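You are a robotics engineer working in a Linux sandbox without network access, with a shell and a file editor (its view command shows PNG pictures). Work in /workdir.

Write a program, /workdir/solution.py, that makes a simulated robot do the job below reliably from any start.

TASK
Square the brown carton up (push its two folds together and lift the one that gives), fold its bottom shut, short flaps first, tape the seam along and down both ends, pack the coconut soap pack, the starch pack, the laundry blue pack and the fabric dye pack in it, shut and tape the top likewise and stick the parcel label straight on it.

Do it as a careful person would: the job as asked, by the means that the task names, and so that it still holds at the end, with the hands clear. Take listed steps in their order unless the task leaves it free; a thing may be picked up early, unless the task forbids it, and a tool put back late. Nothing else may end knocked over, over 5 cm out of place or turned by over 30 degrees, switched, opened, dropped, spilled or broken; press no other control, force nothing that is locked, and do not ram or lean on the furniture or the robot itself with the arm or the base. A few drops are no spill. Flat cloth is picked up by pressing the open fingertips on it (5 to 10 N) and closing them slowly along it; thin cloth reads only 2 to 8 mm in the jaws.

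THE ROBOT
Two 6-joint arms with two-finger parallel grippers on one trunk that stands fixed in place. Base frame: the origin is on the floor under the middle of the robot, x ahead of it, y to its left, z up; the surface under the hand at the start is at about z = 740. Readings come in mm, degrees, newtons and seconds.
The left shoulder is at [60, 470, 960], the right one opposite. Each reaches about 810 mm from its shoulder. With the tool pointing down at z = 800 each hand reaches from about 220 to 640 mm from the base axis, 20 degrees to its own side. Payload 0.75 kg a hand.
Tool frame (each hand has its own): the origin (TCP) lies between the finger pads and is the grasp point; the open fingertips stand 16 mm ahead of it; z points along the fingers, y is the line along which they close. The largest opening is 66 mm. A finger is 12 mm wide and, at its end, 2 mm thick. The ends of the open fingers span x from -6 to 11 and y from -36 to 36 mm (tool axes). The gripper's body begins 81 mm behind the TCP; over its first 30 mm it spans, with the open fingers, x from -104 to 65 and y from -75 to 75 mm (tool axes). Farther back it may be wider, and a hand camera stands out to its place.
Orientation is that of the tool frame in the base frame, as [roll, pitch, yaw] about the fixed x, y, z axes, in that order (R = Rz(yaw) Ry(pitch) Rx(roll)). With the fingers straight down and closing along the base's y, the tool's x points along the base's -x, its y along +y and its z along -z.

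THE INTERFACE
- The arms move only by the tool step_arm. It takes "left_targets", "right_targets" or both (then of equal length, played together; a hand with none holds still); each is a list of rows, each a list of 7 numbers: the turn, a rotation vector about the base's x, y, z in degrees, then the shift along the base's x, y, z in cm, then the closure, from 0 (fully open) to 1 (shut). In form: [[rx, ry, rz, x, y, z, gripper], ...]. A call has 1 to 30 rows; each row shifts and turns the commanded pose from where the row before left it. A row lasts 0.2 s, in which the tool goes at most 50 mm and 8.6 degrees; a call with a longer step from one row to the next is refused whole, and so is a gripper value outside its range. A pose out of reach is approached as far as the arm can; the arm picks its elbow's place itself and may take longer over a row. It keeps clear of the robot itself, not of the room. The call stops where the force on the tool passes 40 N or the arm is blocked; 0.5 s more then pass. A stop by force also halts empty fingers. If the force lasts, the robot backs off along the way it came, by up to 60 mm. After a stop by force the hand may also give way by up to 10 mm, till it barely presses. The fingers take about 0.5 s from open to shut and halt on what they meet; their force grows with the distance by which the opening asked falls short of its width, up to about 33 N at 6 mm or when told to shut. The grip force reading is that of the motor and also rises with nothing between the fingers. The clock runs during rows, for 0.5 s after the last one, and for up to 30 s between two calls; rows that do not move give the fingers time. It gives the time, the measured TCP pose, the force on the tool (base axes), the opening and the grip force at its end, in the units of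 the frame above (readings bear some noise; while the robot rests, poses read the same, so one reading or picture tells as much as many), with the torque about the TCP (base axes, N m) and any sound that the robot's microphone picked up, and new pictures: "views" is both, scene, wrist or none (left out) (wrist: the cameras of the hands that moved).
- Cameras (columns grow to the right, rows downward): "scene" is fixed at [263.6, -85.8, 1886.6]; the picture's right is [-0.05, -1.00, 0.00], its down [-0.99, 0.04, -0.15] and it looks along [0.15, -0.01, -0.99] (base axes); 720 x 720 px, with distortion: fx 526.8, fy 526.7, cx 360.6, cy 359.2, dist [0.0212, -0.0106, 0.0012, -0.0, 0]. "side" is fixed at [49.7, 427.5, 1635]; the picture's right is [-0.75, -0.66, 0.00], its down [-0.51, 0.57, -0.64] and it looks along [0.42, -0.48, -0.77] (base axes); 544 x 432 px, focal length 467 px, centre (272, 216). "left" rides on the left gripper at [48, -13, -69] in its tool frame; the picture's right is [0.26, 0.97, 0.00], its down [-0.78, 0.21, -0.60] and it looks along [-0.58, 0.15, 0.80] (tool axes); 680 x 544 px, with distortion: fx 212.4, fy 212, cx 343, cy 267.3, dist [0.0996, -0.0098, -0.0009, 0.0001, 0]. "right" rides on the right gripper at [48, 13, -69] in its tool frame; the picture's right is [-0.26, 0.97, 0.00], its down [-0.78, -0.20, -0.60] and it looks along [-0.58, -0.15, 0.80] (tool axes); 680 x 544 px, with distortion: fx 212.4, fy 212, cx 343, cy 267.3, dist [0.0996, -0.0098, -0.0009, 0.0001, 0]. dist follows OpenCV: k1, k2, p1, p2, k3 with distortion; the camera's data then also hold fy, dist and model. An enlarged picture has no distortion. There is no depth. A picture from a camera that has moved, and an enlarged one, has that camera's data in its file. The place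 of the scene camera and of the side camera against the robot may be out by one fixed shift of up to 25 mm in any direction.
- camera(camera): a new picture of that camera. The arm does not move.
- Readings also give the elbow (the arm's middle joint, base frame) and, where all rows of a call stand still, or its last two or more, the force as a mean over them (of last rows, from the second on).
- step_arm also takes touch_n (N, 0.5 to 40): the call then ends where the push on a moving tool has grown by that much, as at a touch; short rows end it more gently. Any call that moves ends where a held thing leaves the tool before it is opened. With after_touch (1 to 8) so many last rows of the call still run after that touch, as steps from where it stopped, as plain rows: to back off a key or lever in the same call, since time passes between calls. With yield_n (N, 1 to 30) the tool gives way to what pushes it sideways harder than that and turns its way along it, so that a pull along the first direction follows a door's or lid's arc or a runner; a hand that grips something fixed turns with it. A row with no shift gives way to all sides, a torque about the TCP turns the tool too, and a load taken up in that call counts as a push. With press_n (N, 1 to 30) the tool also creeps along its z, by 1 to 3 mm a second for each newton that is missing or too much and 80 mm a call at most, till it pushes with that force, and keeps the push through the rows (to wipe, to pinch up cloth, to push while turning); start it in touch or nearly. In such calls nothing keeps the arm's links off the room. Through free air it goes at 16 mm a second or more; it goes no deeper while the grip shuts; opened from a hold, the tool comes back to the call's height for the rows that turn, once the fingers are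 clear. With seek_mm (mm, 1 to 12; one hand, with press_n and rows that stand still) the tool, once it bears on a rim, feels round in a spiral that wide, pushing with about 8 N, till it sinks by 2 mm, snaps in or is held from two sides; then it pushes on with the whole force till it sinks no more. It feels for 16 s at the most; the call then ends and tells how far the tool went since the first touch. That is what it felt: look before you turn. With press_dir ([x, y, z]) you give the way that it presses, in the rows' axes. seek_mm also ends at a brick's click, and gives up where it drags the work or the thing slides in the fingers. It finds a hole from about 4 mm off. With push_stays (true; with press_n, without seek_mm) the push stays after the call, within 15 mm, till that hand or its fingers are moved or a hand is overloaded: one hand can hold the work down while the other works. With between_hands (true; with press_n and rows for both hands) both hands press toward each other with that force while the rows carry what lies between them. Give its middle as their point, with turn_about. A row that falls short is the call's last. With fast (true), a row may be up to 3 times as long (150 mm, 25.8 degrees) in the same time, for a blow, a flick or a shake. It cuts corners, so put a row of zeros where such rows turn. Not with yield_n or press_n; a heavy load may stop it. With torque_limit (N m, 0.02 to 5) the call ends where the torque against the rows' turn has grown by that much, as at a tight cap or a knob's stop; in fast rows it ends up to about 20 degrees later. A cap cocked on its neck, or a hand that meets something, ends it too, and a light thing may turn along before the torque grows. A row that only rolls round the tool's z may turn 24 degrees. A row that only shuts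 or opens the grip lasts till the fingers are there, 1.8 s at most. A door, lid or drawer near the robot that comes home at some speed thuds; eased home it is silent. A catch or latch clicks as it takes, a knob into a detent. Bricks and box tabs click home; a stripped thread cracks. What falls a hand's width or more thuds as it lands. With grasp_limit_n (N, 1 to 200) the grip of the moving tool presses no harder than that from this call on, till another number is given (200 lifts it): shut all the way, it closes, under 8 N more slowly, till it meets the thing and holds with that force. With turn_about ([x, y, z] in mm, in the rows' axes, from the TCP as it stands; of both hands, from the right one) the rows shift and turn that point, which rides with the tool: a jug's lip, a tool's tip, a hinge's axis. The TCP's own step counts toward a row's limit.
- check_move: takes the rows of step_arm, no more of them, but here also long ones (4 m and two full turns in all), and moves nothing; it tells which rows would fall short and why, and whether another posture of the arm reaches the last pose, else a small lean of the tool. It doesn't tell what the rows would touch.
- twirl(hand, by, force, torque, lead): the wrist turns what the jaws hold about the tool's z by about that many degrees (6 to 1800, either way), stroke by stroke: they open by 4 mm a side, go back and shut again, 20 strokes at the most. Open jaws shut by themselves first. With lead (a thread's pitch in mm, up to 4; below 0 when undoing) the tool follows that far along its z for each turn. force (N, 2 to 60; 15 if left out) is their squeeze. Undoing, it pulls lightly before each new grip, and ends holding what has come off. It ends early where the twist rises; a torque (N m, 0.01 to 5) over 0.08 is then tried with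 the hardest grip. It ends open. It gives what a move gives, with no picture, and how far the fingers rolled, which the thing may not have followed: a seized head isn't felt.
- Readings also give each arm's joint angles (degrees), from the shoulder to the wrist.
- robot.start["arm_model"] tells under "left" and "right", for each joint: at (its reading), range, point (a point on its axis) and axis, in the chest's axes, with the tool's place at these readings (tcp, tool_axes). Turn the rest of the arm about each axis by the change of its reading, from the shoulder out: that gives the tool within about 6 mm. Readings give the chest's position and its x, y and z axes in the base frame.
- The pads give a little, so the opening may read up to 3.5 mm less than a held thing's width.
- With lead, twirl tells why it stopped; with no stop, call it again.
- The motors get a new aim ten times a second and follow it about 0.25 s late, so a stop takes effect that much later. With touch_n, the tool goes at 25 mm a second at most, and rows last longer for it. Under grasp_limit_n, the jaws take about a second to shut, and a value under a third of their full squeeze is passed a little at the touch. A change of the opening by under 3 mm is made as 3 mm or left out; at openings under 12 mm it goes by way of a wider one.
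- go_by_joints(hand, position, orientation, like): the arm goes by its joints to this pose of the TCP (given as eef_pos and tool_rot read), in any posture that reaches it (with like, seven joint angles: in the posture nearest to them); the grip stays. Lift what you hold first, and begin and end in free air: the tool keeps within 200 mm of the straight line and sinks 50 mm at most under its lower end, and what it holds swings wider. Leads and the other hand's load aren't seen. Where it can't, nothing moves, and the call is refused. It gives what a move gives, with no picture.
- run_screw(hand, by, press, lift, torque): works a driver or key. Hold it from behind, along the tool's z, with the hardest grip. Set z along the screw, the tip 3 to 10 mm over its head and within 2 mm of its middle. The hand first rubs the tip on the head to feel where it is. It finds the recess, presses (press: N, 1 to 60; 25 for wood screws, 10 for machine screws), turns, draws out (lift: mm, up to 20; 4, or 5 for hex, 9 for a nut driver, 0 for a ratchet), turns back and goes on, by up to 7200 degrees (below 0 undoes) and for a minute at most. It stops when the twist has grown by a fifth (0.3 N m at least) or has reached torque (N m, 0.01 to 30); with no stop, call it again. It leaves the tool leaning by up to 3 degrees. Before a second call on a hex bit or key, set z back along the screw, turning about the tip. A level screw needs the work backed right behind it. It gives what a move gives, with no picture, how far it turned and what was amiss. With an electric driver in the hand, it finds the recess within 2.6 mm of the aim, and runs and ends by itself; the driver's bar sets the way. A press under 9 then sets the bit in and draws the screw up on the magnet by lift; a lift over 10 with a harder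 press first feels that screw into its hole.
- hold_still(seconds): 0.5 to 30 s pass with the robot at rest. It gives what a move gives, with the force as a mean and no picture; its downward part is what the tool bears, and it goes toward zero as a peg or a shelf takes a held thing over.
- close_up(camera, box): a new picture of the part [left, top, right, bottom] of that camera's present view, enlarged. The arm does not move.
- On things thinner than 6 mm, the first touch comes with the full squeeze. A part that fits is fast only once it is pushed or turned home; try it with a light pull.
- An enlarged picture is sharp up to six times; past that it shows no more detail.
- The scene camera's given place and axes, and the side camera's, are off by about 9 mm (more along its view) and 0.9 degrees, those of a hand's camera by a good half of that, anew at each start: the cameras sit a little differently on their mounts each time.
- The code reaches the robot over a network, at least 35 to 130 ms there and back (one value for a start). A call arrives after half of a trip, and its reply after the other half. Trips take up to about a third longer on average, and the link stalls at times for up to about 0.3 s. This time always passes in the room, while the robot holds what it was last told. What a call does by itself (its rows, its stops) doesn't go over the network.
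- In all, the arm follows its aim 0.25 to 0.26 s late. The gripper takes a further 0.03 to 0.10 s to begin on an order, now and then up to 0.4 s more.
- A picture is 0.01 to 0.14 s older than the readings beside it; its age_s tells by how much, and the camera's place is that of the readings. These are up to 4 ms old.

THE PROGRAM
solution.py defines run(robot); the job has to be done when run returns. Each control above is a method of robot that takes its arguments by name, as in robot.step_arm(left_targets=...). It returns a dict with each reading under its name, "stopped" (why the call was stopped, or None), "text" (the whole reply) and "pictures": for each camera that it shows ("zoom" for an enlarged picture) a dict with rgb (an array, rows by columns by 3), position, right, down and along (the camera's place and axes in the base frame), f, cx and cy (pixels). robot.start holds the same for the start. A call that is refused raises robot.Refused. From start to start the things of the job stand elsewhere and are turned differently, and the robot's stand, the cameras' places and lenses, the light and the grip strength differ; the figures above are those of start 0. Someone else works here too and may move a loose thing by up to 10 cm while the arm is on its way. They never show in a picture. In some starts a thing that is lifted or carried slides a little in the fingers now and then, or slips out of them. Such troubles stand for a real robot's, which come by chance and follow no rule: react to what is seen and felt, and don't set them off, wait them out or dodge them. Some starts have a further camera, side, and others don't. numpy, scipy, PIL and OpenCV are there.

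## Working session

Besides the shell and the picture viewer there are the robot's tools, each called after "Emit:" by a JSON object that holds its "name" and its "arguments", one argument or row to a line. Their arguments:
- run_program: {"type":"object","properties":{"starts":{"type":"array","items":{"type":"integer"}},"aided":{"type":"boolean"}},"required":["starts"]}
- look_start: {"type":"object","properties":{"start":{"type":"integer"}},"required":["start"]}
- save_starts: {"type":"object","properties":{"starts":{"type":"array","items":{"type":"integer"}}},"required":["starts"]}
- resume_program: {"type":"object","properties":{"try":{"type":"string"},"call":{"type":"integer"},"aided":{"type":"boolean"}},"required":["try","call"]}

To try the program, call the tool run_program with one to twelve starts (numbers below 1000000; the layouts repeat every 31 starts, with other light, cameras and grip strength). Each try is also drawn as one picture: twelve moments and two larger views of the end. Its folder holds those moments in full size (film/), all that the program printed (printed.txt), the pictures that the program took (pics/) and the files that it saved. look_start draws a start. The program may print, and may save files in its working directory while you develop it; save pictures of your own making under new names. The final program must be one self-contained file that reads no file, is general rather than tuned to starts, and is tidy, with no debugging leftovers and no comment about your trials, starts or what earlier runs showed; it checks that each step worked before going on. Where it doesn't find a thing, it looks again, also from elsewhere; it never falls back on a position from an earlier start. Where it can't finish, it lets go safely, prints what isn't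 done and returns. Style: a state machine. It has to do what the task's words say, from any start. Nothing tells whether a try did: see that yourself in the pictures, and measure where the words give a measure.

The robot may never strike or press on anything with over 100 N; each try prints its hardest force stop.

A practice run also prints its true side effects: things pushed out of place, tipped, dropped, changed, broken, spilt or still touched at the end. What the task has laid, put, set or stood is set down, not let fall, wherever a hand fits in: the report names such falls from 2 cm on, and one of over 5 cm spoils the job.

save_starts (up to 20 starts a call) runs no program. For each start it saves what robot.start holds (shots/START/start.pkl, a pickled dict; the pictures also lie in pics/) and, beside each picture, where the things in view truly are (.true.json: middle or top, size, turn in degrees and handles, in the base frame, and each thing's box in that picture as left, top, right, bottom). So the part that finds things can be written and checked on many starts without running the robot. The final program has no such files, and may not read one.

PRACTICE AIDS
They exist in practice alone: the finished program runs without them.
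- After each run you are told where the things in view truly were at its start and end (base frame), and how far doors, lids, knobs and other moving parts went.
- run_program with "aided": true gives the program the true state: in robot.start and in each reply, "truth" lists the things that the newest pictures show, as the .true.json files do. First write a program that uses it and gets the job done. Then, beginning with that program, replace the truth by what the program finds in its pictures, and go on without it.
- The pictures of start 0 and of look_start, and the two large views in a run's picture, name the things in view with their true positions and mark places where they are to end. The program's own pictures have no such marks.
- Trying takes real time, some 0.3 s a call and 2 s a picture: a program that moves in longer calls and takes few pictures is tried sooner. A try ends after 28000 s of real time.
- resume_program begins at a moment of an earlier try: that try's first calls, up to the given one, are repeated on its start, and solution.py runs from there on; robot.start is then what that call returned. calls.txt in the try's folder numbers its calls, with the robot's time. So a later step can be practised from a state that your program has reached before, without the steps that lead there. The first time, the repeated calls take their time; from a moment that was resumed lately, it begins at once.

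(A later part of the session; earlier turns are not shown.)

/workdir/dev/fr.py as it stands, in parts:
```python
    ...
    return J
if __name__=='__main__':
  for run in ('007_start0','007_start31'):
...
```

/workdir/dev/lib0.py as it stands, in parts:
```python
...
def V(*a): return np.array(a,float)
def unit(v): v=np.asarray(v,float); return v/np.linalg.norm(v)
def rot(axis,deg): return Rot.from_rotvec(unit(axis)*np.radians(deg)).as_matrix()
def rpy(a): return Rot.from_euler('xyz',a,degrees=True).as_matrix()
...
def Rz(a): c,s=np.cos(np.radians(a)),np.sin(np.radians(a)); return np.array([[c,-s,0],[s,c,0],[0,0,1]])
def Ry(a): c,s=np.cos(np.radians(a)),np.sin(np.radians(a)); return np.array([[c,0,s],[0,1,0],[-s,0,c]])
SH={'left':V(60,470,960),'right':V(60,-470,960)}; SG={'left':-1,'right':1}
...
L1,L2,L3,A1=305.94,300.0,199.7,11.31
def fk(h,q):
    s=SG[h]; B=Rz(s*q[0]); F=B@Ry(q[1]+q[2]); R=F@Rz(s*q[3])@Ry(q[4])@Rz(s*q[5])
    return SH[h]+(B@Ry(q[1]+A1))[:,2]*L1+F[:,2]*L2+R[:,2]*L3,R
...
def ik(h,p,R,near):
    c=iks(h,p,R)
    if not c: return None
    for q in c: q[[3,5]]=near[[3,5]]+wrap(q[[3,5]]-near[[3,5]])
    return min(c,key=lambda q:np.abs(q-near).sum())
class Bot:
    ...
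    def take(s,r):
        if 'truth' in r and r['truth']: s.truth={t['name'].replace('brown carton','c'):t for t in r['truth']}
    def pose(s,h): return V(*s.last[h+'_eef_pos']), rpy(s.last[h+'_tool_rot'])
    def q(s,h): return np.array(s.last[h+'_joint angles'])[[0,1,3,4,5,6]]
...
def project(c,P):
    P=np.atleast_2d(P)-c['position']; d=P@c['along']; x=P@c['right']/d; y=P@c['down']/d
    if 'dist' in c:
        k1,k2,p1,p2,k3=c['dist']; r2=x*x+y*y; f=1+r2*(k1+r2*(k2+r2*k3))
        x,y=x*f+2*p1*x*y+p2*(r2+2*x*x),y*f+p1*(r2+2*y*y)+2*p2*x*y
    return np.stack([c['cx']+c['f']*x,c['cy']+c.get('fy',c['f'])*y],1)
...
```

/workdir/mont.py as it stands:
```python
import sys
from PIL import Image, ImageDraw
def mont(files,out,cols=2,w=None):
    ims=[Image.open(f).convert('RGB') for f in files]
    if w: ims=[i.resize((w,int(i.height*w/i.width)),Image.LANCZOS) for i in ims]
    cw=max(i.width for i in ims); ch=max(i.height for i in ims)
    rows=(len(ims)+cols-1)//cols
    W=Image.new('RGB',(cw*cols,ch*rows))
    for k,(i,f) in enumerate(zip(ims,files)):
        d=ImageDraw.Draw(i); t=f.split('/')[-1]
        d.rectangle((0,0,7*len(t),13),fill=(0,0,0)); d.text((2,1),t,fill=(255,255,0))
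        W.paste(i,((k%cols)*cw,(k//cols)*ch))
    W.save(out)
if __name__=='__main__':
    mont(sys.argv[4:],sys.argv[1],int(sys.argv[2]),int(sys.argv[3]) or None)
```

View /workdir/v/a.png

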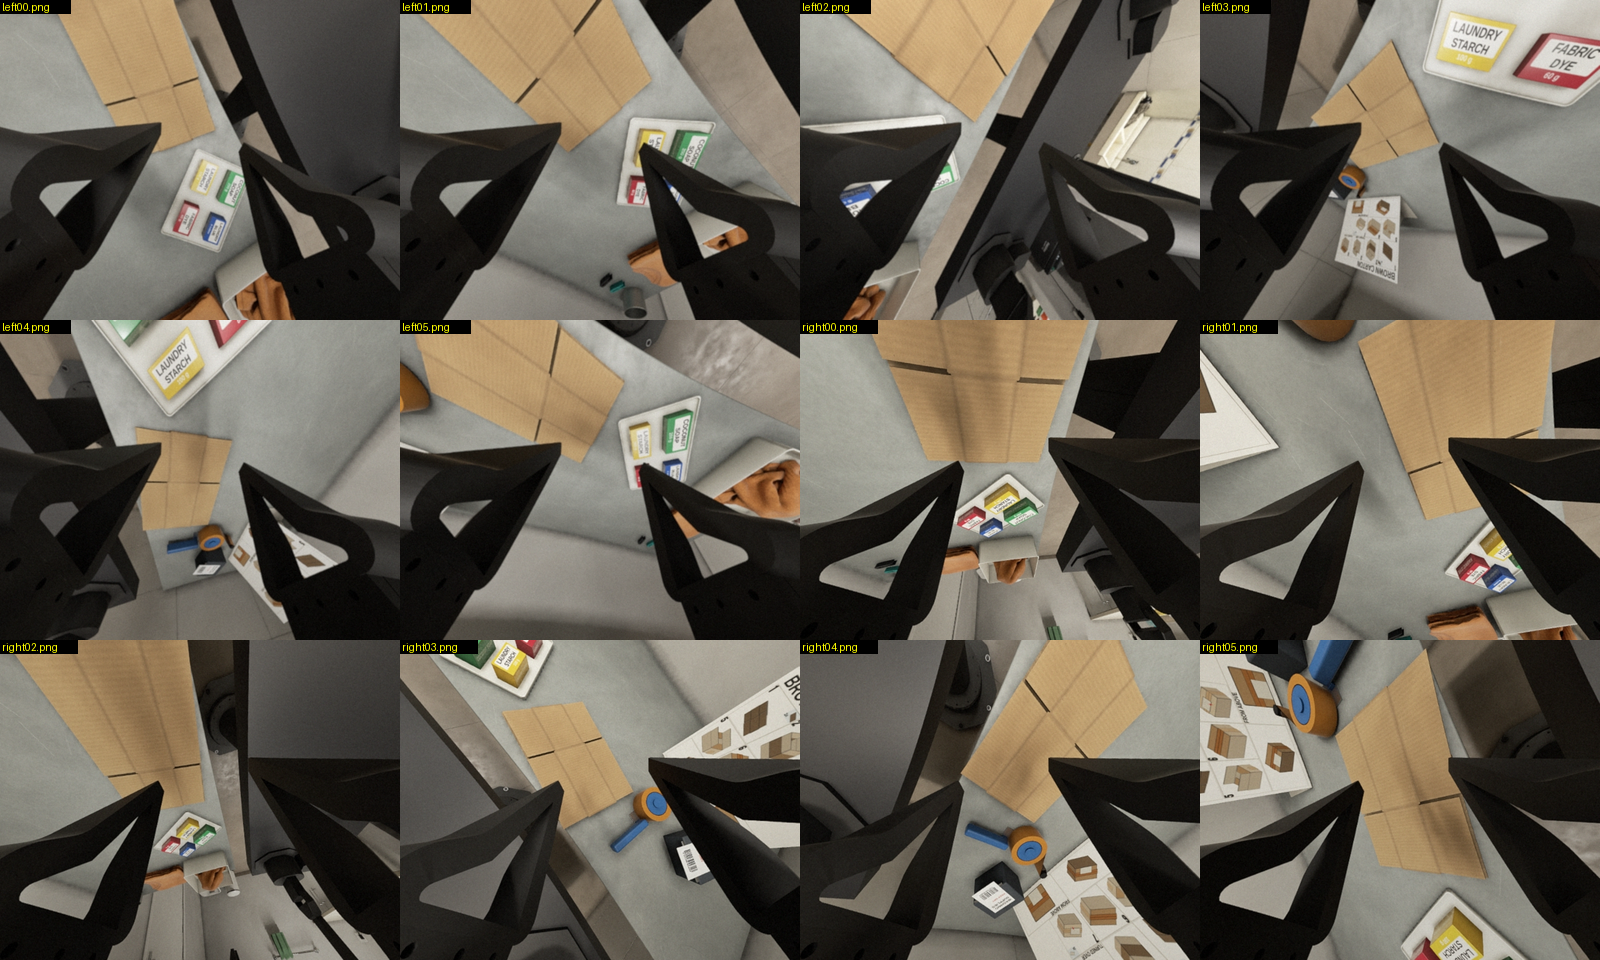

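```bash
cd /workdir; cat > dev/fr3.py <<'E'
import sys,pickle; sys.path.insert(0,'dev')
from fr import *
from scipy.optimize import least_squares
def grav(h,q):
    s=SG[h]; B=Rz(s*q[0]); F=B@Ry(q[1]+q[2]); R=fk(h,q)[1]
    return np.sin(np.radians(q[1]+A1)),np.sin(np.radians(q[1]+q[2])),R[:,2]@B[:,0],s*np.cross(R[:,2],-Z)@F[:,2],np.cross(R[:,2],-Z)@(F@Rz(s*q[3]))[:,1]
for run in ('008_start0','008_start4','008_start15'):
    D=pickle.load(open(f'runs/{run}/D.pkl','rb'))
    for h in SH:
        qm=np.array([ik(h,*d[h][1],d[h][2]) for d in D]); qc=np.array([ik(h,*d[h][0],d[h][2]) for d in D]); G=np.array([grav(h,q) for q in qm])
        def f(x):
            bias=np.c_[0*G[:,0],G[:,:3]@x[6:9],G[:,1:3]@x[9:11],G[:,3]*x[11],G[:,4]*x[12],0*G[:,0]]
            return (np.clip(qm[:-1],qc[1:]+bias[1:]-x[:6],qc[1:]+bias[1:]+x[:6])-qm[1:])[mv]
        mv=np.abs(np.diff(qc,axis=0)).max(1)>1
        r=least_squares(lambda x:f(x).ravel(),np.r_[np.ones(6)*.4,np.zeros(7)],loss='soft_l1',f_scale=.1); print(run,h,r.x,f(r.x).std(0))
E
python3 dev/fr3.py
cat > dev/rect.py <<'E'
import sys,pickle; sys.path.insert(0,'dev')
from lib0 import *
def load(f):
    c,l,t=pickle.load(open(f+'.pkl','rb')); c['rgb']=np.array(Image.open(f+'.png')); return c,l,{x['name'].replace('brown carton','c'):x for x in t or []}
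def rectify(c,O,ex,ey,xs,ys):
    a,b=np.meshgrid(xs,ys); uv=project(c,O+a.reshape(-1,1)*ex+b.reshape(-1,1)*ey).reshape(*a.shape,2).astype('f4')
    return cv2.remap(c['rgb'],uv[...,0],uv[...,1],cv2.INTER_LINEAR)
if __name__=='__main__':
  for run in ('008_start0','008_start4','008_start15'):
    c,l,t=load(f'runs/{run}/zoom'); C=V(*t['c']['centre']); C[2]=752; u=Rz(t['c']['yaw'])@X; w=np.cross(Z,u)
    xs=np.arange(-170,320,.25); ys=np.arange(190,-190,-.25); o=rectify(c,C,u,w,xs,ys).astype(float)
    m=(o[...,0]-o[...,2])/(o.sum(2)+30)>.09
    m=cv2.morphologyEx(m.astype('u1'),cv2.MORPH_OPEN,np.ones((5,5))); n,lab=cv2.connectedComponents(m); m=lab==lab[760,1200]
    ys_,xs_=np.nonzero(m); r=cv2.minAreaRect(np.c_[xs[xs_],ys[ys_]].astype('f4')); print(r)
    a=(r[2]+45)%90-45; u2=Rz(a)@u; w2=np.cross(Z,u2); O=C+u*r[0][0]+w*r[0][1]
    xs=np.arange(-200,200,.25); ys=np.arange(140,-140,-.25); o=rectify(c,O,u2,w2,xs,ys); Image.fromarray(o).save(f'v/r{run}.png'); o=o.astype(float)
    m=(o[...,0]-o[...,2])/(o.sum(2)+30)>.09; m&=o.sum(2)>.6*np.median(o.sum(2)[m])
    for y in (90,0,-90):
        k=m[np.abs(ys-y)<15].mean(0)>.5; print('  y',y,xs[1:][k[1:]!=k[:-1]])
    for x in (-110,70):
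        k=m[:,np.abs(xs-x)<30].mean(1)>.5; print('  x',x,ys[1:][k[1:]!=k[:-1]])
E
python3 dev/rect.py
```

```text
008_start0 left [0.18 1.37 0.54 0.29 0.18 0.36 1.84 0.16 0.09 0.43 0.15 0.41 0.17] [0.1  0.28 0.49 0.31 0.3  0.24]
008_start0 right [ 0.23  0.99  0.52  0.16  0.18  0.29  0.51  0.74 -0.59  0.31  0.09  0.52  0.07] [0.21 0.29 0.39 0.34 0.24 0.43]
008_start4 left [ 0.2   1.12  0.52  0.23  0.19  0.32  1.02  0.74  0.24  0.44 -0.42  0.68  0.36] [0.16 0.24 0.38 0.3  0.24 0.3 ]
008_start4 right [ 0.26  1.2   0.61  0.21  0.39  0.34  1.35  0.56  0.25  0.23 -0.02  0.71 -0.86] [0.14 0.49 0.8  0.24 0.4  0.28]
008_start15 left [ 0.16  1.15  0.39  0.21  0.21  0.28  1.34  0.5   0.26  0.45 -0.63  0.72  0.94] [0.07 0.21 0.37 0.18 0.2  0.21]
008_start15 right [ 0.16  1.19  0.54  0.25  0.27  0.28  1.05  0.66 -0.    0.42  0.22  0.53  0.12] [0.11 0.2  0.37 0.21 0.3  0.32]
((98.25, -33.125), (313.25, 443.0), 90.0)
  y 90 [-72.2 -66.8 148.8]
  y 0 [152.]
  y -90 [-73.5 -68.  147.2]
  x -110 [-97.8]
  x 70 [-99.]
((75.01283264160156, -15.163497924804688), (376.52130126953125, 259.3447570800781), 0.3047619163990021)
  y 90 [-184.   -37.8  -32.2  184.8]
  y 0 [-188.   188.2]
  y -90 [-184.5  -38.5  -32.8  184. ]
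  x -110 [ 125.2 -123.  -124.5 -128.8]
  x 70 [ 129.5 -126.8]
((49.26165771484375, -14.018997192382812), (369.40679931640625, 252.92306518554688), 0.58463054895401)
  y 90 [-180.   -37.8  -32.2  180.2]
  y 0 [-184.5  184.8]
  y -90 [-180.5  -38.   -32.2  180.5]
  x -110 [ 122.5 -121.  -122.  -126. ]
  x 70 [ 126.2 -124.8]
```

View /workdir/v/r008_start15.png

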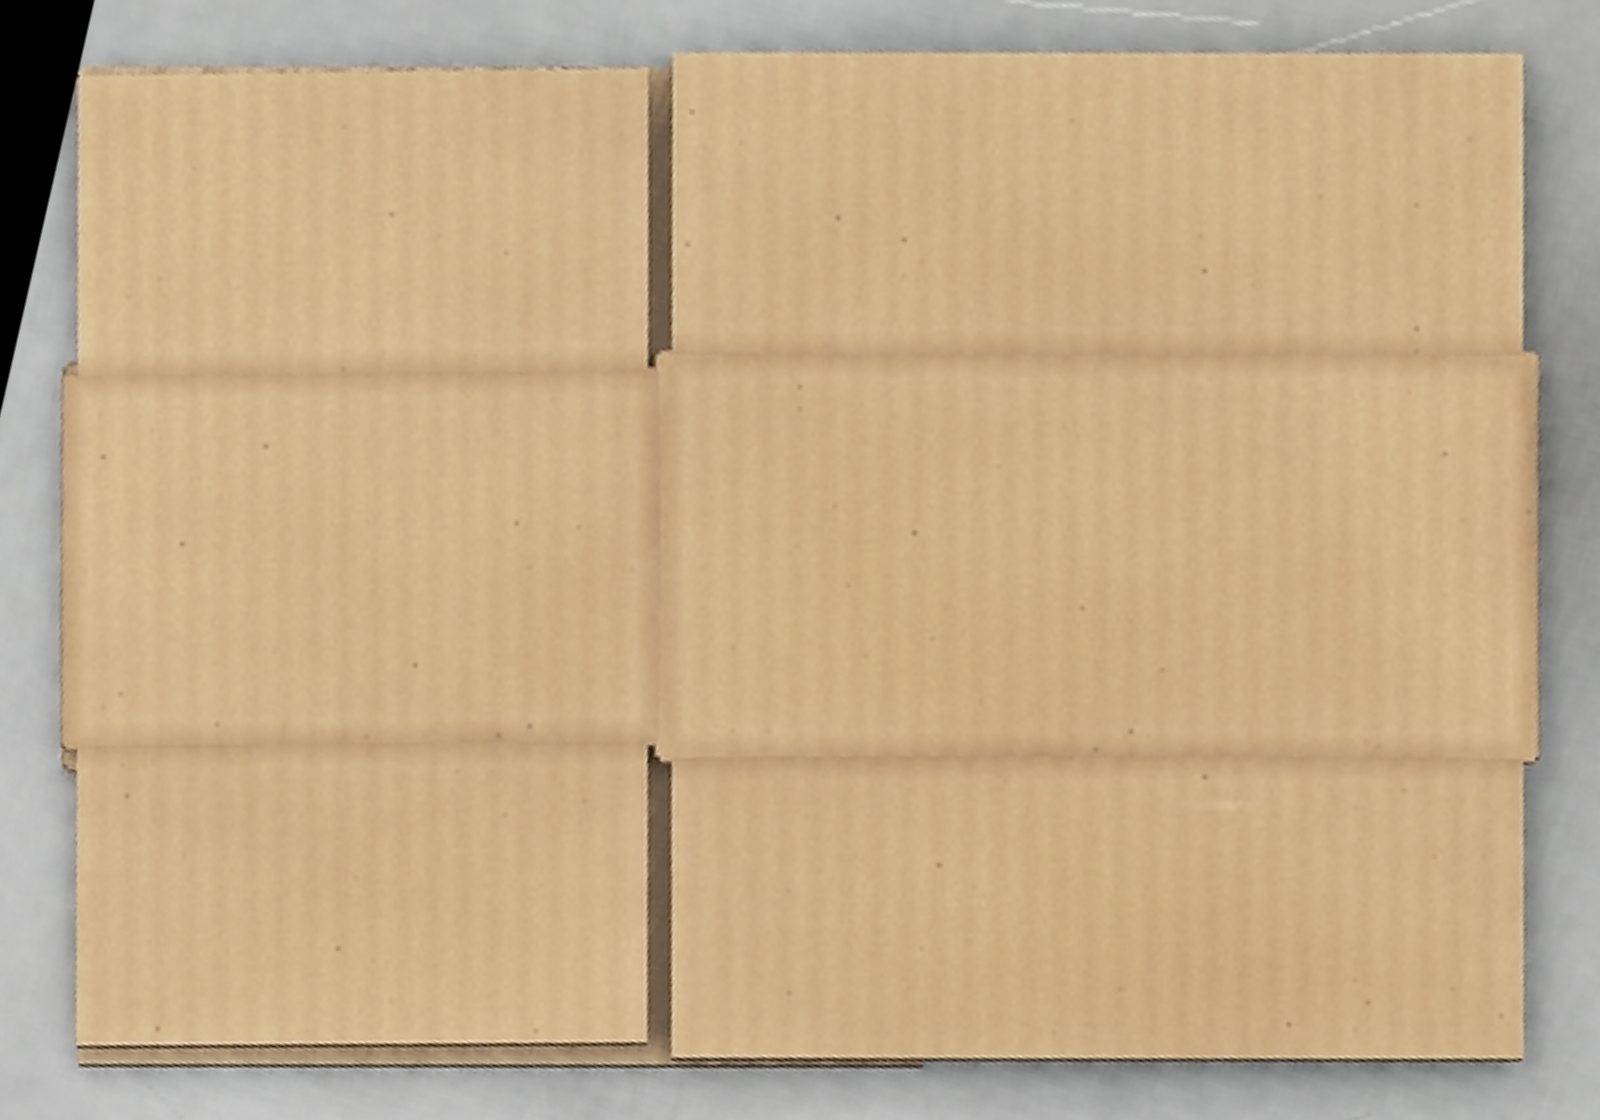

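```bash
cd /workdir; cat > dev/cal1.py <<'E'
import sys,pickle; sys.path.insert(0,'dev')
from rect import *
from scipy.optimize import least_squares
from scipy.ndimage import map_coordinates, gaussian_filter
np.set_printoptions(precision=2,suppress=True,linewidth=170)
# flat carton edges (u,w,z) rel. to front wall centre; direction such that card lies on the left seen from above
def flat_edges():
    zl=lambda u:7+ (u+110)/150*5.5
    E=[]
    for s in (1,-1):
        L=[((256,125.5,12.5),(43,125.5,12.5)),((37,122,12.5),(-106,122,7.2)),((-106,122,7.2),(-106,50,7.2)),((256,52,12.5),(256,125.5,12.5)),((43,122,12.5),(43,54,12.5)),((37,52,12.5),(37,120,12.5))]
        for a,b in L:
            a=V(*a)*[1,s,1]; b=V(*b)*[1,s,1]; E.append((a,b) if s>0 else (b,a))
    E+=[(V(-110,45,5),V(-110,-45,5)),(V(260,-48,11),V(260,48,11))]
    return E
def feat(rgb):
    o=cv2.GaussianBlur(rgb.astype('f4'),(0,0),.7); return np.clip((o[...,0]-o[...,2])/120,0,1)*1.0, o.sum(2)/3
def moved(c,x):
    R=Rot.from_rotvec(x[3:],degrees=True).as_matrix(); d=dict(c); d['position']=c['position']+x[:3]
    for k in ('right','down','along'): d[k]=R@c[k]
    return d
def fit(c,O,B,show=None):
    F,G=feat(c['rgb']); P=[];T=[]
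    for a,b in flat_edges():
        n=int(np.linalg.norm(b-a)/6)
        for f in (np.arange(n)+.5)/n: P.append(O+B@(a+(b-a)*f)); T.append(B@unit(b-a))
    P=np.array(P);T=np.array(T); x=np.zeros(6); H,W=F.shape
    for rng in (35,25,12,6,3,3):
        d=moved(c,x); uv=project(d,P); t=project(d,P+T)-uv; t/=np.linalg.norm(t,axis=1)[:,None]; n=np.c_[-t[:,1],t[:,0]]
        ok=((P-d['position'])@d['along']>50)&(uv[:,0]>3)&(uv[:,0]<W-3)&(uv[:,1]>3)&(uv[:,1]<H-3)
        s=np.arange(-rng-3,rng+3.01,.25); Q=uv[:,None]+s[None,:,None]*n[:,None]
        f=map_coordinates(F,[Q[...,1],Q[...,0]],order=1,mode='nearest'); g=map_coordinates(G,[Q[...,1],Q[...,0]],order=1,mode='nearest')
        gr=f[:,:-8]-f[:,8:]; sm=s[4:-4]; gr=gr*(np.abs(sm)<=rng); k=gr.argmax(1); i=np.arange(len(k))
        ok&=(gr[i,k]>.1)&(g[i,np.minimum(k+14,len(s)-1)]>42)
        tgt=uv+sm[k][:,None]*n
        res=lambda x:np.r_[((project(moved(c,x),P[ok])-tgt[ok])*n[ok]).sum(1),x[:3]/(15 if rng<10 else 3),x[3:]/5]
        r=least_squares(res,x,loss='cauchy',f_scale=max(.5,rng/8)); x=r.x
    e=res(x)[:-6]; cov=np.linalg.inv(r.jac.T@r.jac)
    if show:
        im=cv2.resize(c['rgb'],None,fx=1,fy=1).copy()
        for q in project(c,P): cv2.circle(im,tuple(int(v) for v in np.clip(q,-9,999)),1,(255,0,0),-1)
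        for q,o in zip(project(moved(c,x),P),ok): cv2.circle(im,tuple(int(v) for v in np.clip(q+.5,-9,999)),1,(0,255,0) if o else (0,0,255),-1)
        Image.fromarray(im).save(show)
    return x,(np.abs(e)<1).sum(),ok.sum(),np.median(np.abs(e)),cov,(P[ok][np.abs(e)<1.5],tgt[ok][np.abs(e)<1.5],n[ok][np.abs(e)<1.5])
if __name__=='__main__':
  out={}
  for run in ('008_start0','008_start4','008_start15'):
    for h in SH:
        out[run,h]=[]
        for k in range(16):
            c,l,t=load(f'runs/{run}/{h}{k:02d}'); O=V(*t['c']['centre']); O[2]=740; B=Rz(t['c']['yaw'])
            x,n,m,e,cov,obs=fit(c,O,B,f'v/f{h}{k:02d}.png' if run=='008_start0' else None); p=V(*l[h+'_eef_pos']); R=rpy(l[h+'_tool_rot'])
            dR=Rot.from_rotvec(x[3:],degrees=True).as_matrix(); dp=c['position']+x[:3]+dR@(p-c['position'])-p
            q=np.array(l[h+'_joint angles'])[[0,1,3,4,5,6]]; del c['rgb']; out[run,h].append((c,p,R,q,x,n,m,e,cov,obs))
            if run=='008_start4': print(h[0],k,q.round().astype(int),'dp',dp.round(1),'rot(tool)',(R.T@x[3:]).round(1),n,m,'%.2f'%e,'sd',np.sqrt(np.diag(cov))[[2,3]].round(1))
  pickle.dump(out,open('v/cal.pkl','wb'))
E
python3 dev/cal1.py; python3 mont.py v/a.png 3 0 v/fleft0[0-2].png v/fright0[0-2].png
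```

```text
l 0 [42 34 41 12 99  7] dp [  0.9 -12.5 -12.3] rot(tool) [-3.3 -3.1 -0.5] 201 212 0.24 sd [1.  0.2]
l 1 [ 24  33  58  34 100  73] dp [ -1.5  -7.9 -22.2] rot(tool) [ 1.  -4.7 -0.6] 160 161 0.19 sd [1.4 0.4]
l 2 [34 38 51 14 94 60] dp [ -3.5  -6.7 -16.7] rot(tool) [ 1.1 -5.7  0.3] 121 125 0.21 sd [0.9 0.4]
l 3 [ 21  29  66  37  95 133] dp [ -8.4  -5.5 -25.2] rot(tool) [ 5.1 -1.4 -0.4] 116 116 0.24 sd [3.3 0.7]
l 4 [ 26  26  67  20  88 -32] dp [  0.2 -10.1 -16.6] rot(tool) [-4.6  0.2  0.3] 210 210 0.24 sd [1.2 0.2]
l 5 [43 47 35 34 82 86] dp [ -3.6 -12.4 -16.3] rot(tool) [ 2.3 -3.9  0.6] 182 186 0.24 sd [0.4 0.2]
l 6 [ 41  19  75 -10  79 -62] dp [  1.7 -12.1  -8. ] rot(tool) [-4.5  1.8  0.9] 207 208 0.24 sd [1.7 0.2]
l 7 [44 21 64  1 91 49] dp [ 11.8  -8.  -11. ] rot(tool) [ 0.3 -4.   0.4] 157 160 0.25 sd [1.4 0.2]
l 8 [21 32 62 35 94 38] dp [ -4.1  -9.2 -22.2] rot(tool) [-1.9 -4.7 -0.1] 167 175 0.22 sd [0.9 0.1]
l 9 [ 25  43  33  24 109 -34] dp [ -5.7 -11.9 -19.2] rot(tool) [-4.9  0.4 -1.2] 215 217 0.24 sd [1.3 0.2]
l 10 [ 36 -18 133  42  22 -93] dp [  3.3 -12.8  -5.8] rot(tool) [-1.5 -0.2  3.9] 146 161 0.25 sd [2.5 0.2]
l 11 [38 23 69 19 91 60] dp [  6.7  -7.1 -16.7] rot(tool) [ 0.4 -4.1  0.4] 140 163 0.28 sd [1.1 0.2]
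l 12 [ 59  -3 112 -27  45 142] dp [ 10.4 -17.1   3.2] rot(tool) [2.9 2.6 2.5] 144 160 0.24 sd [1.4 0.4]
l 13 [ 48  15  85  38  50 110] dp [ -1.8 -10.3 -12. ] rot(tool) [ 3.  -1.3  2.4] 164 184 0.26 sd [0.9 0.3]
l 14 [ 46  22  78  17  79 -26] dp [ -0.9 -12.4 -12.9] rot(tool) [-4.3 -0.5  1. ] 173 197 0.04 sd [0.8 0.1]
l 15 [ 68  38  63 -36  59 -22] dp [-10.3 -23.   -0.5] rot(tool) [-4.2 -2.3  1.8] 81 81 0.14 sd [2.7 0.4]
r 0 [ 19   9  82  22  88 107] dp [  1.2  -2.  -10.3] rot(tool) [ 2.4 -0.8 -1.3] 101 101 0.24 sd [1.6 0.7]
r 1 [ 53   9 111 -12  38 -15] dp [ 8.   0.4 -9.7] rot(tool) [-1.3  2.  -1. ] 169 170 0.23 sd [0.9 0.1]
r 2 [21 30 85 53 59 98] dp [-2.9  3.3 -8.8] rot(tool) [ 1.9 -0.4 -1.4] 151 173 0.27 sd [1.  0.2]
r 3 [ 35   9 102  36  50 100] dp [  1.9   0.5 -11.3] rot(tool) [ 2.1 -0.6 -1.1] 196 212 0.26 sd [0.7 0.2]
r 4 [   8    7  113   47   75 -122] dp [-2.3 12.6 -0.4] rot(tool) [-2.1 -1.7 -1.2] 180 185 0.24 sd [1.  0.2]
r 5 [47 29 69 12 78 73] dp [  4.2  -5.1 -10.7] rot(tool) [ 1.8  0.4 -1.4] 154 167 0.23 sd [0.6 0.1]
r 6 [ 68  49  42 -40 110 -41] dp [ 9.6 -2.6 -8.2] rot(tool) [-3.1  1.7 -1.8] 179 208 0.26 sd [0.6 0.2]
r 7 [ 39  30  65  -2  84 -52] dp [ 0.2  0.3 -9.7] rot(tool) [-2.3  0.9 -1.4] 215 217 0.25 sd [0.5 0.1]
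r 8 [ 35 -12 107   0  72 -81] dp [ -1.4   4.2 -12.2] rot(tool) [-2.5 -0.1 -1.1] 193 200 0.26 sd [2.5 0.2]
r 9 [ 31  45  33   0 100 -44] dp [-3.8  2.1 -8.6] rot(tool) [-1.6  1.2 -1.6] 164 167 0.25 sd [1.3 0.2]
r 10 [ 67   4 116 -64  45  39] dp [24.7  0.4 -6.6] rot(tool) [ 0.2  1.8 -1.1] 81 81 0.03 sd [10.   0.4]
r 11 [ 52  23  65   6  94 -39] dp [ 3.8 -0.1 -7.8] rot(tool) [-2.4  1.4 -1.2] 198 212 0.24 sd [1.  0.2]
r 12 [47 11 95 10 67 86] dp [ 5.5 -5.4 -9.8] rot(tool) [ 2.   0.3 -1.3] 156 161 0.02 sd [0.6 0.1]
r 13 [ 27   7  96  50  59 101] dp [  1.3   3.4 -10.8] rot(tool) [ 2.2 -0.6 -1.2] 184 193 0.26 sd [1.5 0.4]
r 14 [ 36  32  49   5 115 -29] dp [ 0.8  0.7 -8.3] rot(tool) [-1.9  1.6 -1.5] 226 227 0.23 sd [1.3 0.2]
r 15 [ 53  26  68   0  88 156] dp [ 3.  -9.8 -7.9] rot(tool) [ 1.3 -2.4 -1.3] 94 96 0.23 sd [1.4 0.7]
```

View /workdir/v/a.png

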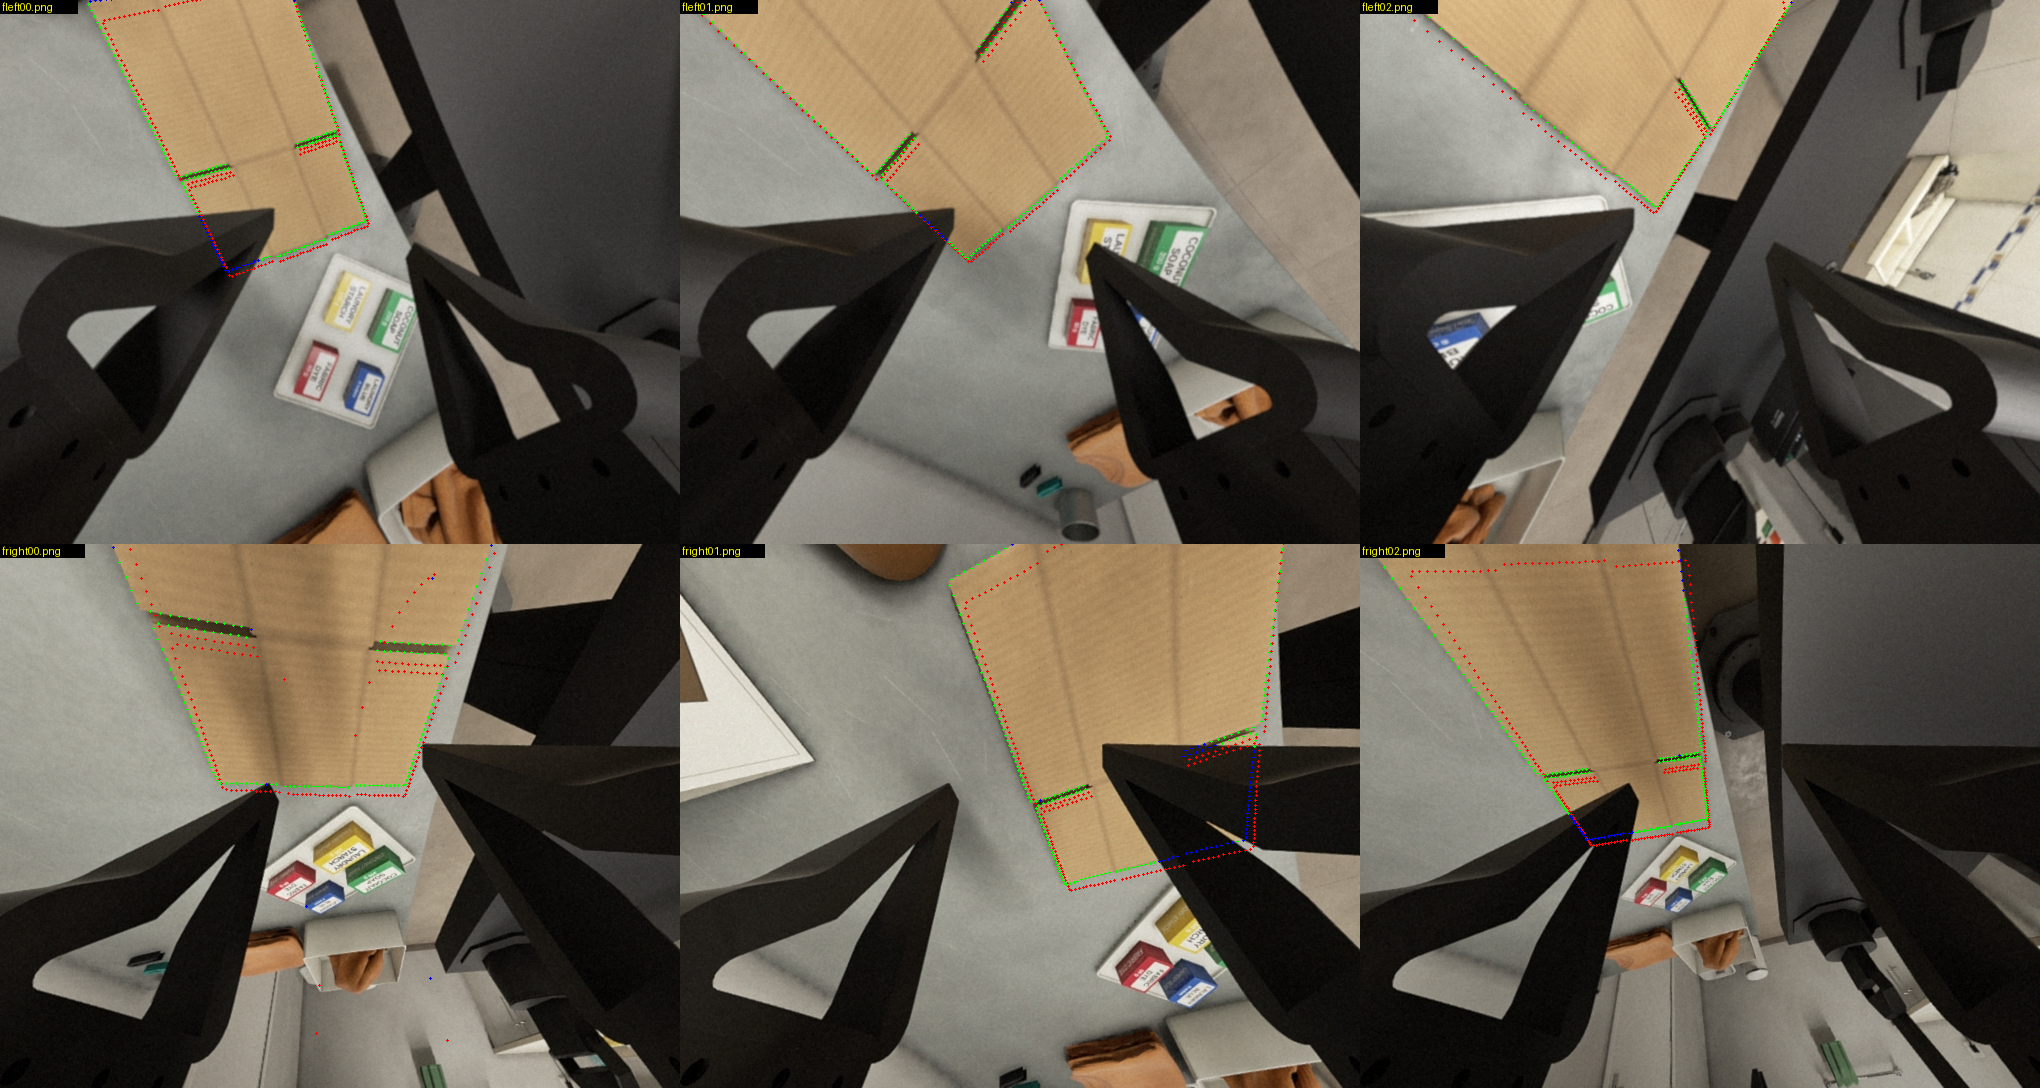

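```bash
cd /workdir; cat > dev/cal2.py <<'E'
import sys,pickle; sys.path.insert(0,'dev')
from cal1 import *
def grav(h,q):
    s=SG[h]; B=Rz(s*q[0]); F=B@Ry(q[1]+q[2]); R=fk(h,q)[1]
    return np.sin(np.radians(q[1]+A1)),np.sin(np.radians(q[1]+q[2])),R[:,2]@B[:,0],s*np.cross(R[:,2],-Z)@F[:,2],np.cross(R[:,2],-Z)@(F@Rz(s*q[3]))[:,1]
out=pickle.load(open('v/cal.pkl','rb'))
def rv(x): return Rot.from_rotvec(x,degrees=True).as_matrix()
for (run,h),L in out.items():
    Q=[ik(h,p,R,q) for c,p,R,q,*_ in L]; G=[grav(h,q) for q in Q]
    D=pickle.load(open(f'runs/{run}/D.pkl','rb')); k0=1 if h=='left' else 18
    S=[np.sign(D[k0+k][h][2]-D[k0+k-1][h][2]) for k in range(16)]
    def errs(x):
        E=[]
        for (c,p,R,q,y,n,m,e,cov,obs),q,g,s in zip(L,Q,G,S):
            dq=x[:6]+V(0,x[12]*g[0]+x[13]*g[1]+x[14]*g[2],x[15]*g[1]+x[16]*g[2],x[17]*g[3],x[18]*g[4],0)+x[25:31]*s+x[31:37]*q/90
            p2,R2=fk(h,q+dq); Rb=rv(x[22:25]); p2=SH[h]+x[19:22]+Rb@(p2-SH[h]); R2=Rb@R2
            pc=p2+R2@(R.T@(c['position']-p)+x[6:9]); dR=R2@rv(x[9:12])@R.T
            E.append(np.r_[pc-c['position'],Rot.from_matrix(dR).as_rotvec(degrees=True)]-y)
        return np.array(E)
    Wt=[np.linalg.cholesky(np.linalg.inv(l[8]+np.diag([.7]*3+[.15]*3)**2)).T for l in L]
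    for nm,idx in (('off+cam',range(12)),('+flex',range(19)),('+flex+base',range(25)),('+flex+backlash',[*range(19),*range(25,31)]),('+flex+gain',[*range(19),*range(31,37)])):
        idx=list(idx); sd=np.r_[[2]*6,[4]*3,[.6]*3,[2]*7,[5]*3,[.7]*3,[.5]*6,[1]*6][idx]
        def full(z): x=np.zeros(37); x[idx]=z; return x
        r=least_squares(lambda z:np.r_[np.concatenate([w@e for w,e in zip(Wt,errs(full(z)))]),z/sd],np.zeros(len(idx)),loss='soft_l1')
        E=errs(full(r.x)); print(run[4:],h[0],nm,'cost %.0f'%r.cost,'med',np.median(np.abs(E),0)*1.48)
        if nm in('+flex',): print('      off',r.x[:6],'cam',r.x[6:12],'flex',r.x[12:])
        if nm in('+flex+backlash',): print('      bl',r.x[19:])
E
time python3 dev/cal2.py
```

```text
start0 l off+cam cost 68 med [6.1  1.81 2.89 0.27 0.79 0.29]
start0 l +flex cost 60 med [5.98 1.74 2.19 0.26 0.78 0.24]
      off [-0.02  1.12 -0.88 -0.43  1.01  0.92] cam [ 1.78 -0.39 -2.57 -0.18 -0.47 -0.04] flex [-0.73 -0.15 -0.65  0.1   0.21  0.32  0.06]
start0 l +flex+base cost 27 med [2.14 0.61 1.12 0.22 0.21 0.1 ]
start0 l +flex+backlash cost 57 med [6.1  1.42 1.84 0.3  0.84 0.22]
      bl [ 0.06 -0.06 -0.1  -0.04 -0.08 -0.03]
start0 l +flex+gain cost 57 med [6.28 1.36 2.35 0.27 0.85 0.23]
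start0 r off+cam cost 52 med [3.26 1.37 1.02 0.19 0.48 0.18]
start0 r +flex cost 39 med [1.87 1.92 0.84 0.18 0.31 0.08]
      off [-0.25 -1.16 -0.82  1.92 -1.58  0.22] cam [-2.63 -2.44  3.4  -0.55  0.16  0.03] flex [ 0.43  0.28 -0.18  1.61  0.12  0.78  0.23]
start0 r +flex+base cost 19 med [1.57 0.78 0.45 0.11 0.14 0.06]
start0 r +flex+backlash cost 38 med [1.8  1.8  0.9  0.2  0.23 0.07]
      bl [-0.02  0.   -0.01  0.02  0.06 -0.05]
start0 r +flex+gain cost 35 med [2.28 1.47 0.67 0.23 0.32 0.1 ]
start4 l off+cam cost 75 med [7.33 2.52 1.97 0.52 0.73 0.24]
start4 l +flex cost 58 med [6.09 2.9  1.85 0.3  0.69 0.28]
      off [ 2.12 -0.33  0.4  -4.04 -3.16  1.72] cam [-2.77 -0.17 12.27  0.44  0.12 -0.11] flex [ 0.1  -0.38  0.35  0.66 -1.2   0.84  0.74]
start4 l +flex+base cost 44 med [3.98 1.24 1.16 0.23 0.46 0.23]
start4 l +flex+backlash cost 55 med [6.57 3.   1.84 0.25 0.63 0.26]
      bl [-0.01 -0.1  -0.12 -0.07 -0.09 -0.02]
start4 l +flex+gain cost 48 med [5.48 2.28 2.31 0.3  0.61 0.25]
start4 r off+cam cost 56 med [3.41 1.78 1.93 0.12 0.52 0.16]
start4 r +flex cost 46 med [2.62 2.32 1.24 0.24 0.43 0.14]
      off [-0.45  1.75 -0.7   0.21  2.69 -1.59] cam [-4.77 -1.34  7.44 -0.37 -0.37 -0.1 ] flex [-0.73  0.07 -0.02 -1.04 -0.23 -0.16  0.08]
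start4 r +flex+base cost 29 med [2.51 0.65 0.77 0.09 0.36 0.11]
start4 r +flex+backlash cost 45 med [2.84 2.49 1.17 0.23 0.41 0.18]
      bl [-0.05  0.01 -0.   -0.    0.05  0.  ]
start4 r +flex+gain cost 34 med [1.7  1.16 1.   0.21 0.34 0.23]
start15 l off+cam cost 80 med [6.69 3.14 2.   0.32 0.97 0.24]
start15 l +flex cost 67 med [5.34 2.59 1.52 0.3  0.79 0.28]
      off [-1.06  1.16 -1.36  1.47  2.62 -0.16] cam [-0.45  0.48  2.87 -0.23 -0.46  0.01] flex [-1.1   0.64 -0.13  0.12 -0.46 -0.14  0.46]
start15 l +flex+base cost 38 med [2.62 1.11 1.18 0.2  0.28 0.23]
start15 l +flex+backlash cost 65 med [4.97 2.57 1.68 0.35 0.83 0.29]
      bl [ 0.03 -0.08  0.03 -0.06  0.06 -0.01]
start15 l +flex+gain cost 61 med [4.71 1.98 1.53 0.27 0.82 0.37]
start15 r off+cam cost 43 med [2.59 1.76 1.7  0.17 0.21 0.13]
start15 r +flex cost 34 med [2.81 1.76 1.49 0.24 0.32 0.11]
      off [ 0.96  0.33 -0.91 -2.45  0.5   2.7 ] cam [ 2.56  2.56 -3.91  0.42 -0.05  0.14] flex [-0.5   0.6   0.04  0.12  0.01  0.23  0.07]
start15 r +flex+base cost 23 med [2.46 1.25 0.8  0.15 0.31 0.14]
start15 r +flex+backlash cost 33 med [2.98 1.84 1.34 0.24 0.39 0.1 ]
      bl [-0.04 -0.03 -0.02 -0.06 -0.05  0.02]
start15 r +flex+gain cost 29 med [2.44 1.69 1.35 0.21 0.36 0.15]
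real	0m12.180s
user	0m12.346s
sys	0m0.028s
```

```bash
cd /workdir; cat > dev/cal3.py <<'E'
import sys,pickle; sys.path.insert(0,'dev')
from cal1 import *
def grav(h,q):
    s=SG[h]; B=Rz(s*q[0]); F=B@Ry(q[1]+q[2]); R=fk(h,q)[1]
    return np.sin(np.radians(q[1]+A1)),np.sin(np.radians(q[1]+q[2])),R[:,2]@B[:,0],s*np.cross(R[:,2],-Z)@F[:,2],np.cross(R[:,2],-Z)@(F@Rz(s*q[3]))[:,1]
out=pickle.load(open('v/cal.pkl','rb'))
def rv(x): return Rot.from_rotvec(x,degrees=True).as_matrix()
for (run,h),L in out.items():
    Q=[ik(h,p,R,q) for c,p,R,q,*_ in L]; G=[grav(h,q) for q in Q]
    def errs(x):
        E=[]
        for (c,p,R,q,y,n,m,e,cov,obs),q,g in zip(L,Q,G):
            dq=x[:6]+V(0,x[12]*g[0]+x[13]*g[1]+x[14]*g[2],x[15]*g[1]+x[16]*g[2],x[17]*g[3],x[18]*g[4],0)+x[28:34]*q/90
            p2,R2=fk(h,q+dq); Rb=rv(x[22:25]); p2=SH[h]+x[19:22]+Rb@(p2-SH[h])+x[25]*(Rz(SG[h]*q[0])@Ry(q[1]+A1))[:,2]+x[26]*(Rz(SG[h]*q[0])@Ry(q[1]+q[2]))[:,2]+x[27]*Rz(SG[h]*q[0])[:,1]; R2=Rb@R2
            pc=p2+R2@(R.T@(c['position']-p)+x[6:9]); dR=R2@rv(x[9:12])@R.T
            E.append(np.r_[pc-c['position'],Rot.from_matrix(dR).as_rotvec(degrees=True)]-y)
        return np.array(E)
    Wt=[np.linalg.cholesky(np.linalg.inv(l[8]+np.diag([.7]*3+[.15]*3)**2)).T for l in L]
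    r12=list(range(12))
    for nm,idx in (('shift',r12+[19,20,21]),('turn',r12+[22,23]),('base',r12+[19,20,21,22,23]),('shift+flex',range(22)),('shift+len',r12+[19,20,21,25,26,27]),('shift+gain',r12+[19,20,21,*range(28,34)])):
        idx=list(idx); sd=np.r_[[3]*6,[4]*3,[.6]*3,[2]*7,[25]*3,[2]*3,[10]*3,[2]*6][idx]
        def full(z): x=np.zeros(34); x[idx]=z; return x
        r=least_squares(lambda z:np.r_[np.concatenate([w@e for w,e in zip(Wt,errs(full(z)))]),z/sd],np.zeros(len(idx)),loss='soft_l1')
        E=errs(full(r.x)); print(run[4:],h[0],nm,'cost %.0f'%r.cost,r.x[12:].round(1))
        if nm in('shift',): print('      off',r.x[:6],'cam',r.x[6:12],'med',np.median(np.abs(E),0)*1.48)
E
time python3 dev/cal3.py
```

```text
start0 l shift cost 39 [12.6  6.5  0.2]
      off [ 1.17  0.11 -0.33 -0.42  0.88  1.96] cam [ 2.02 -0.41 -1.87  0.02 -0.44 -0.06] med [2.92 1.33 3.03 0.32 0.19 0.23]
start0 l turn cost 41 [-0.2  1.3]
start0 l base cost 27 [ 8.4  2.2  0.3 -0.1  1. ]
start0 l shift+flex cost 34 [-0.6 -0.3 -0.4  0.5  0.   0.2  0.1 11.7  7.1  2.3]
start0 l shift+len cost 32 [15.  -1.4  0.3 -5.4 -4.4  3.5]
start0 l shift+gain cost 33 [12.3  6.7  0.4 -0.5 -1.2 -1.  -0.4 -0.4 -0.1]
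start0 r shift cost 20 [-8.3  2.3 -1.4]
      off [-0.94 -0.04 -0.21  1.74 -1.4  -0.39] cam [-3.67 -2.5   2.35 -0.51  0.19  0.  ] med [1.85 0.8  0.82 0.06 0.18 0.07]
start0 r turn cost 51 [-0.4  0.3]
start0 r base cost 19 [-8.6  2.7 -1.   0.   0.2]
start0 r shift+flex cost 18 [ 0.   1.2  0.2  0.3 -0.2  0.3  0.1 -8.2  2.6 -0.9]
start0 r shift+len cost 9 [-5.1  5.7 -2.5 -3.3 -3.9 -0.3]
start0 r shift+gain cost 11 [-8.1  2.9 -2.2 -0.6 -0.7 -0.9 -0.3 -0.5 -0. ]
start4 l shift cost 50 [-8.8  0.4 -2.9]
      off [ 1.72  0.52 -0.85 -4.33 -2.66  1.6 ] cam [-2.92 -0.97  9.65  0.32  0.07 -0.02] med [4.41 1.34 1.58 0.23 0.27 0.15]
start4 l turn cost 68 [0.1 0.9]
start4 l base cost 45 [-10.1  -1.8  -1.9   0.1   0.8]
start4 l shift+flex cost 43 [-0.4 -0.6  0.4 -0.1 -1.3  0.2  0.5 -7.4  0.2 -3.9]
start4 l shift+len cost 37 [-5.5 -3.6  2.2 -7.6 -2.   3. ]
start4 l shift+gain cost 39 [-8.1  2.3 -0.  -0.6 -1.8 -1.5 -0.7 -0.4 -0.1]
start4 r shift cost 30 [ 6.8  3.1 -2.8]
      off [-0.32  0.11 -0.12  0.31  2.51 -1.57] cam [-4.16 -0.83  6.7  -0.36 -0.35 -0.06] med [2.61 0.75 1.2  0.16 0.38 0.13]
start4 r turn cost 53 [0.3 0.1]
start4 r base cost 29 [ 6.6  3.6 -1.9 -0.2  0.4]
start4 r shift+flex cost 29 [ 0.1 -0.2 -0.1  0.3 -0.   0.2 -0.   7.7  4.2 -2.9]
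start4 r shift+len cost 24 [ 8.3  7.2 -1.7 -3.7 -2.9 -2.7]
start4 r shift+gain cost 26 [ 6.5  3.1 -2.  -0.7 -0.5 -0.6 -0.2 -0.1 -0. ]
start15 l shift cost 48 [12.5  4.2 -3.3]
      off [-0.02 -0.28  0.03  1.53  2.58  0.76] cam [-1.56  0.35  3.64 -0.07 -0.23 -0.02] med [2.88 1.29 2.07 0.31 0.14 0.2 ]
start15 l turn cost 64 [-0.9  0.4]
start15 l base cost 40 [10.3  1.6 -3.3 -0.7  0.2]
start15 l shift+flex cost 40 [-0.5 -0.4  0.4  1.1 -1.4 -0.2  0.9 12.7  4.1 -5.1]
start15 l shift+len cost 31 [16.1 -3.8 -0.3 -7.9 -4.1  3.4]
start15 l shift+gain cost 35 [14.3  3.1 -6.6 -0.3 -1.7 -1.8  0.1 -0.4 -0.1]
start15 r shift cost 28 [ 2.7  4.3 -2.8]
      off [ 0.75 -0.13  0.17 -2.4   0.44  2.57] cam [ 3.07  2.25 -5.56  0.42 -0.11  0.05] med [2.57 1.51 1.12 0.26 0.39 0.13]
start15 r turn cost 40 [-0.3  0.6]
start15 r base cost 23 [ 2.5  4.7 -1.5 -0.4  0.8]
start15 r shift+flex cost 24 [ 0.  -0.2 -0.1  1.3  0.1  0.7  0.2  3.1  4.5  0.1]
start15 r shift+len cost 21 [ 4.6  7.6 -2.7 -3.4 -2.9 -1.3]
start15 r shift+gain cost 20 [ 3.   4.7 -1.9 -0.4 -0.7 -0.9 -0.7 -0.6 -0. ]
real	0m15.981s
user	0m16.128s
sys	0m0.028s
```

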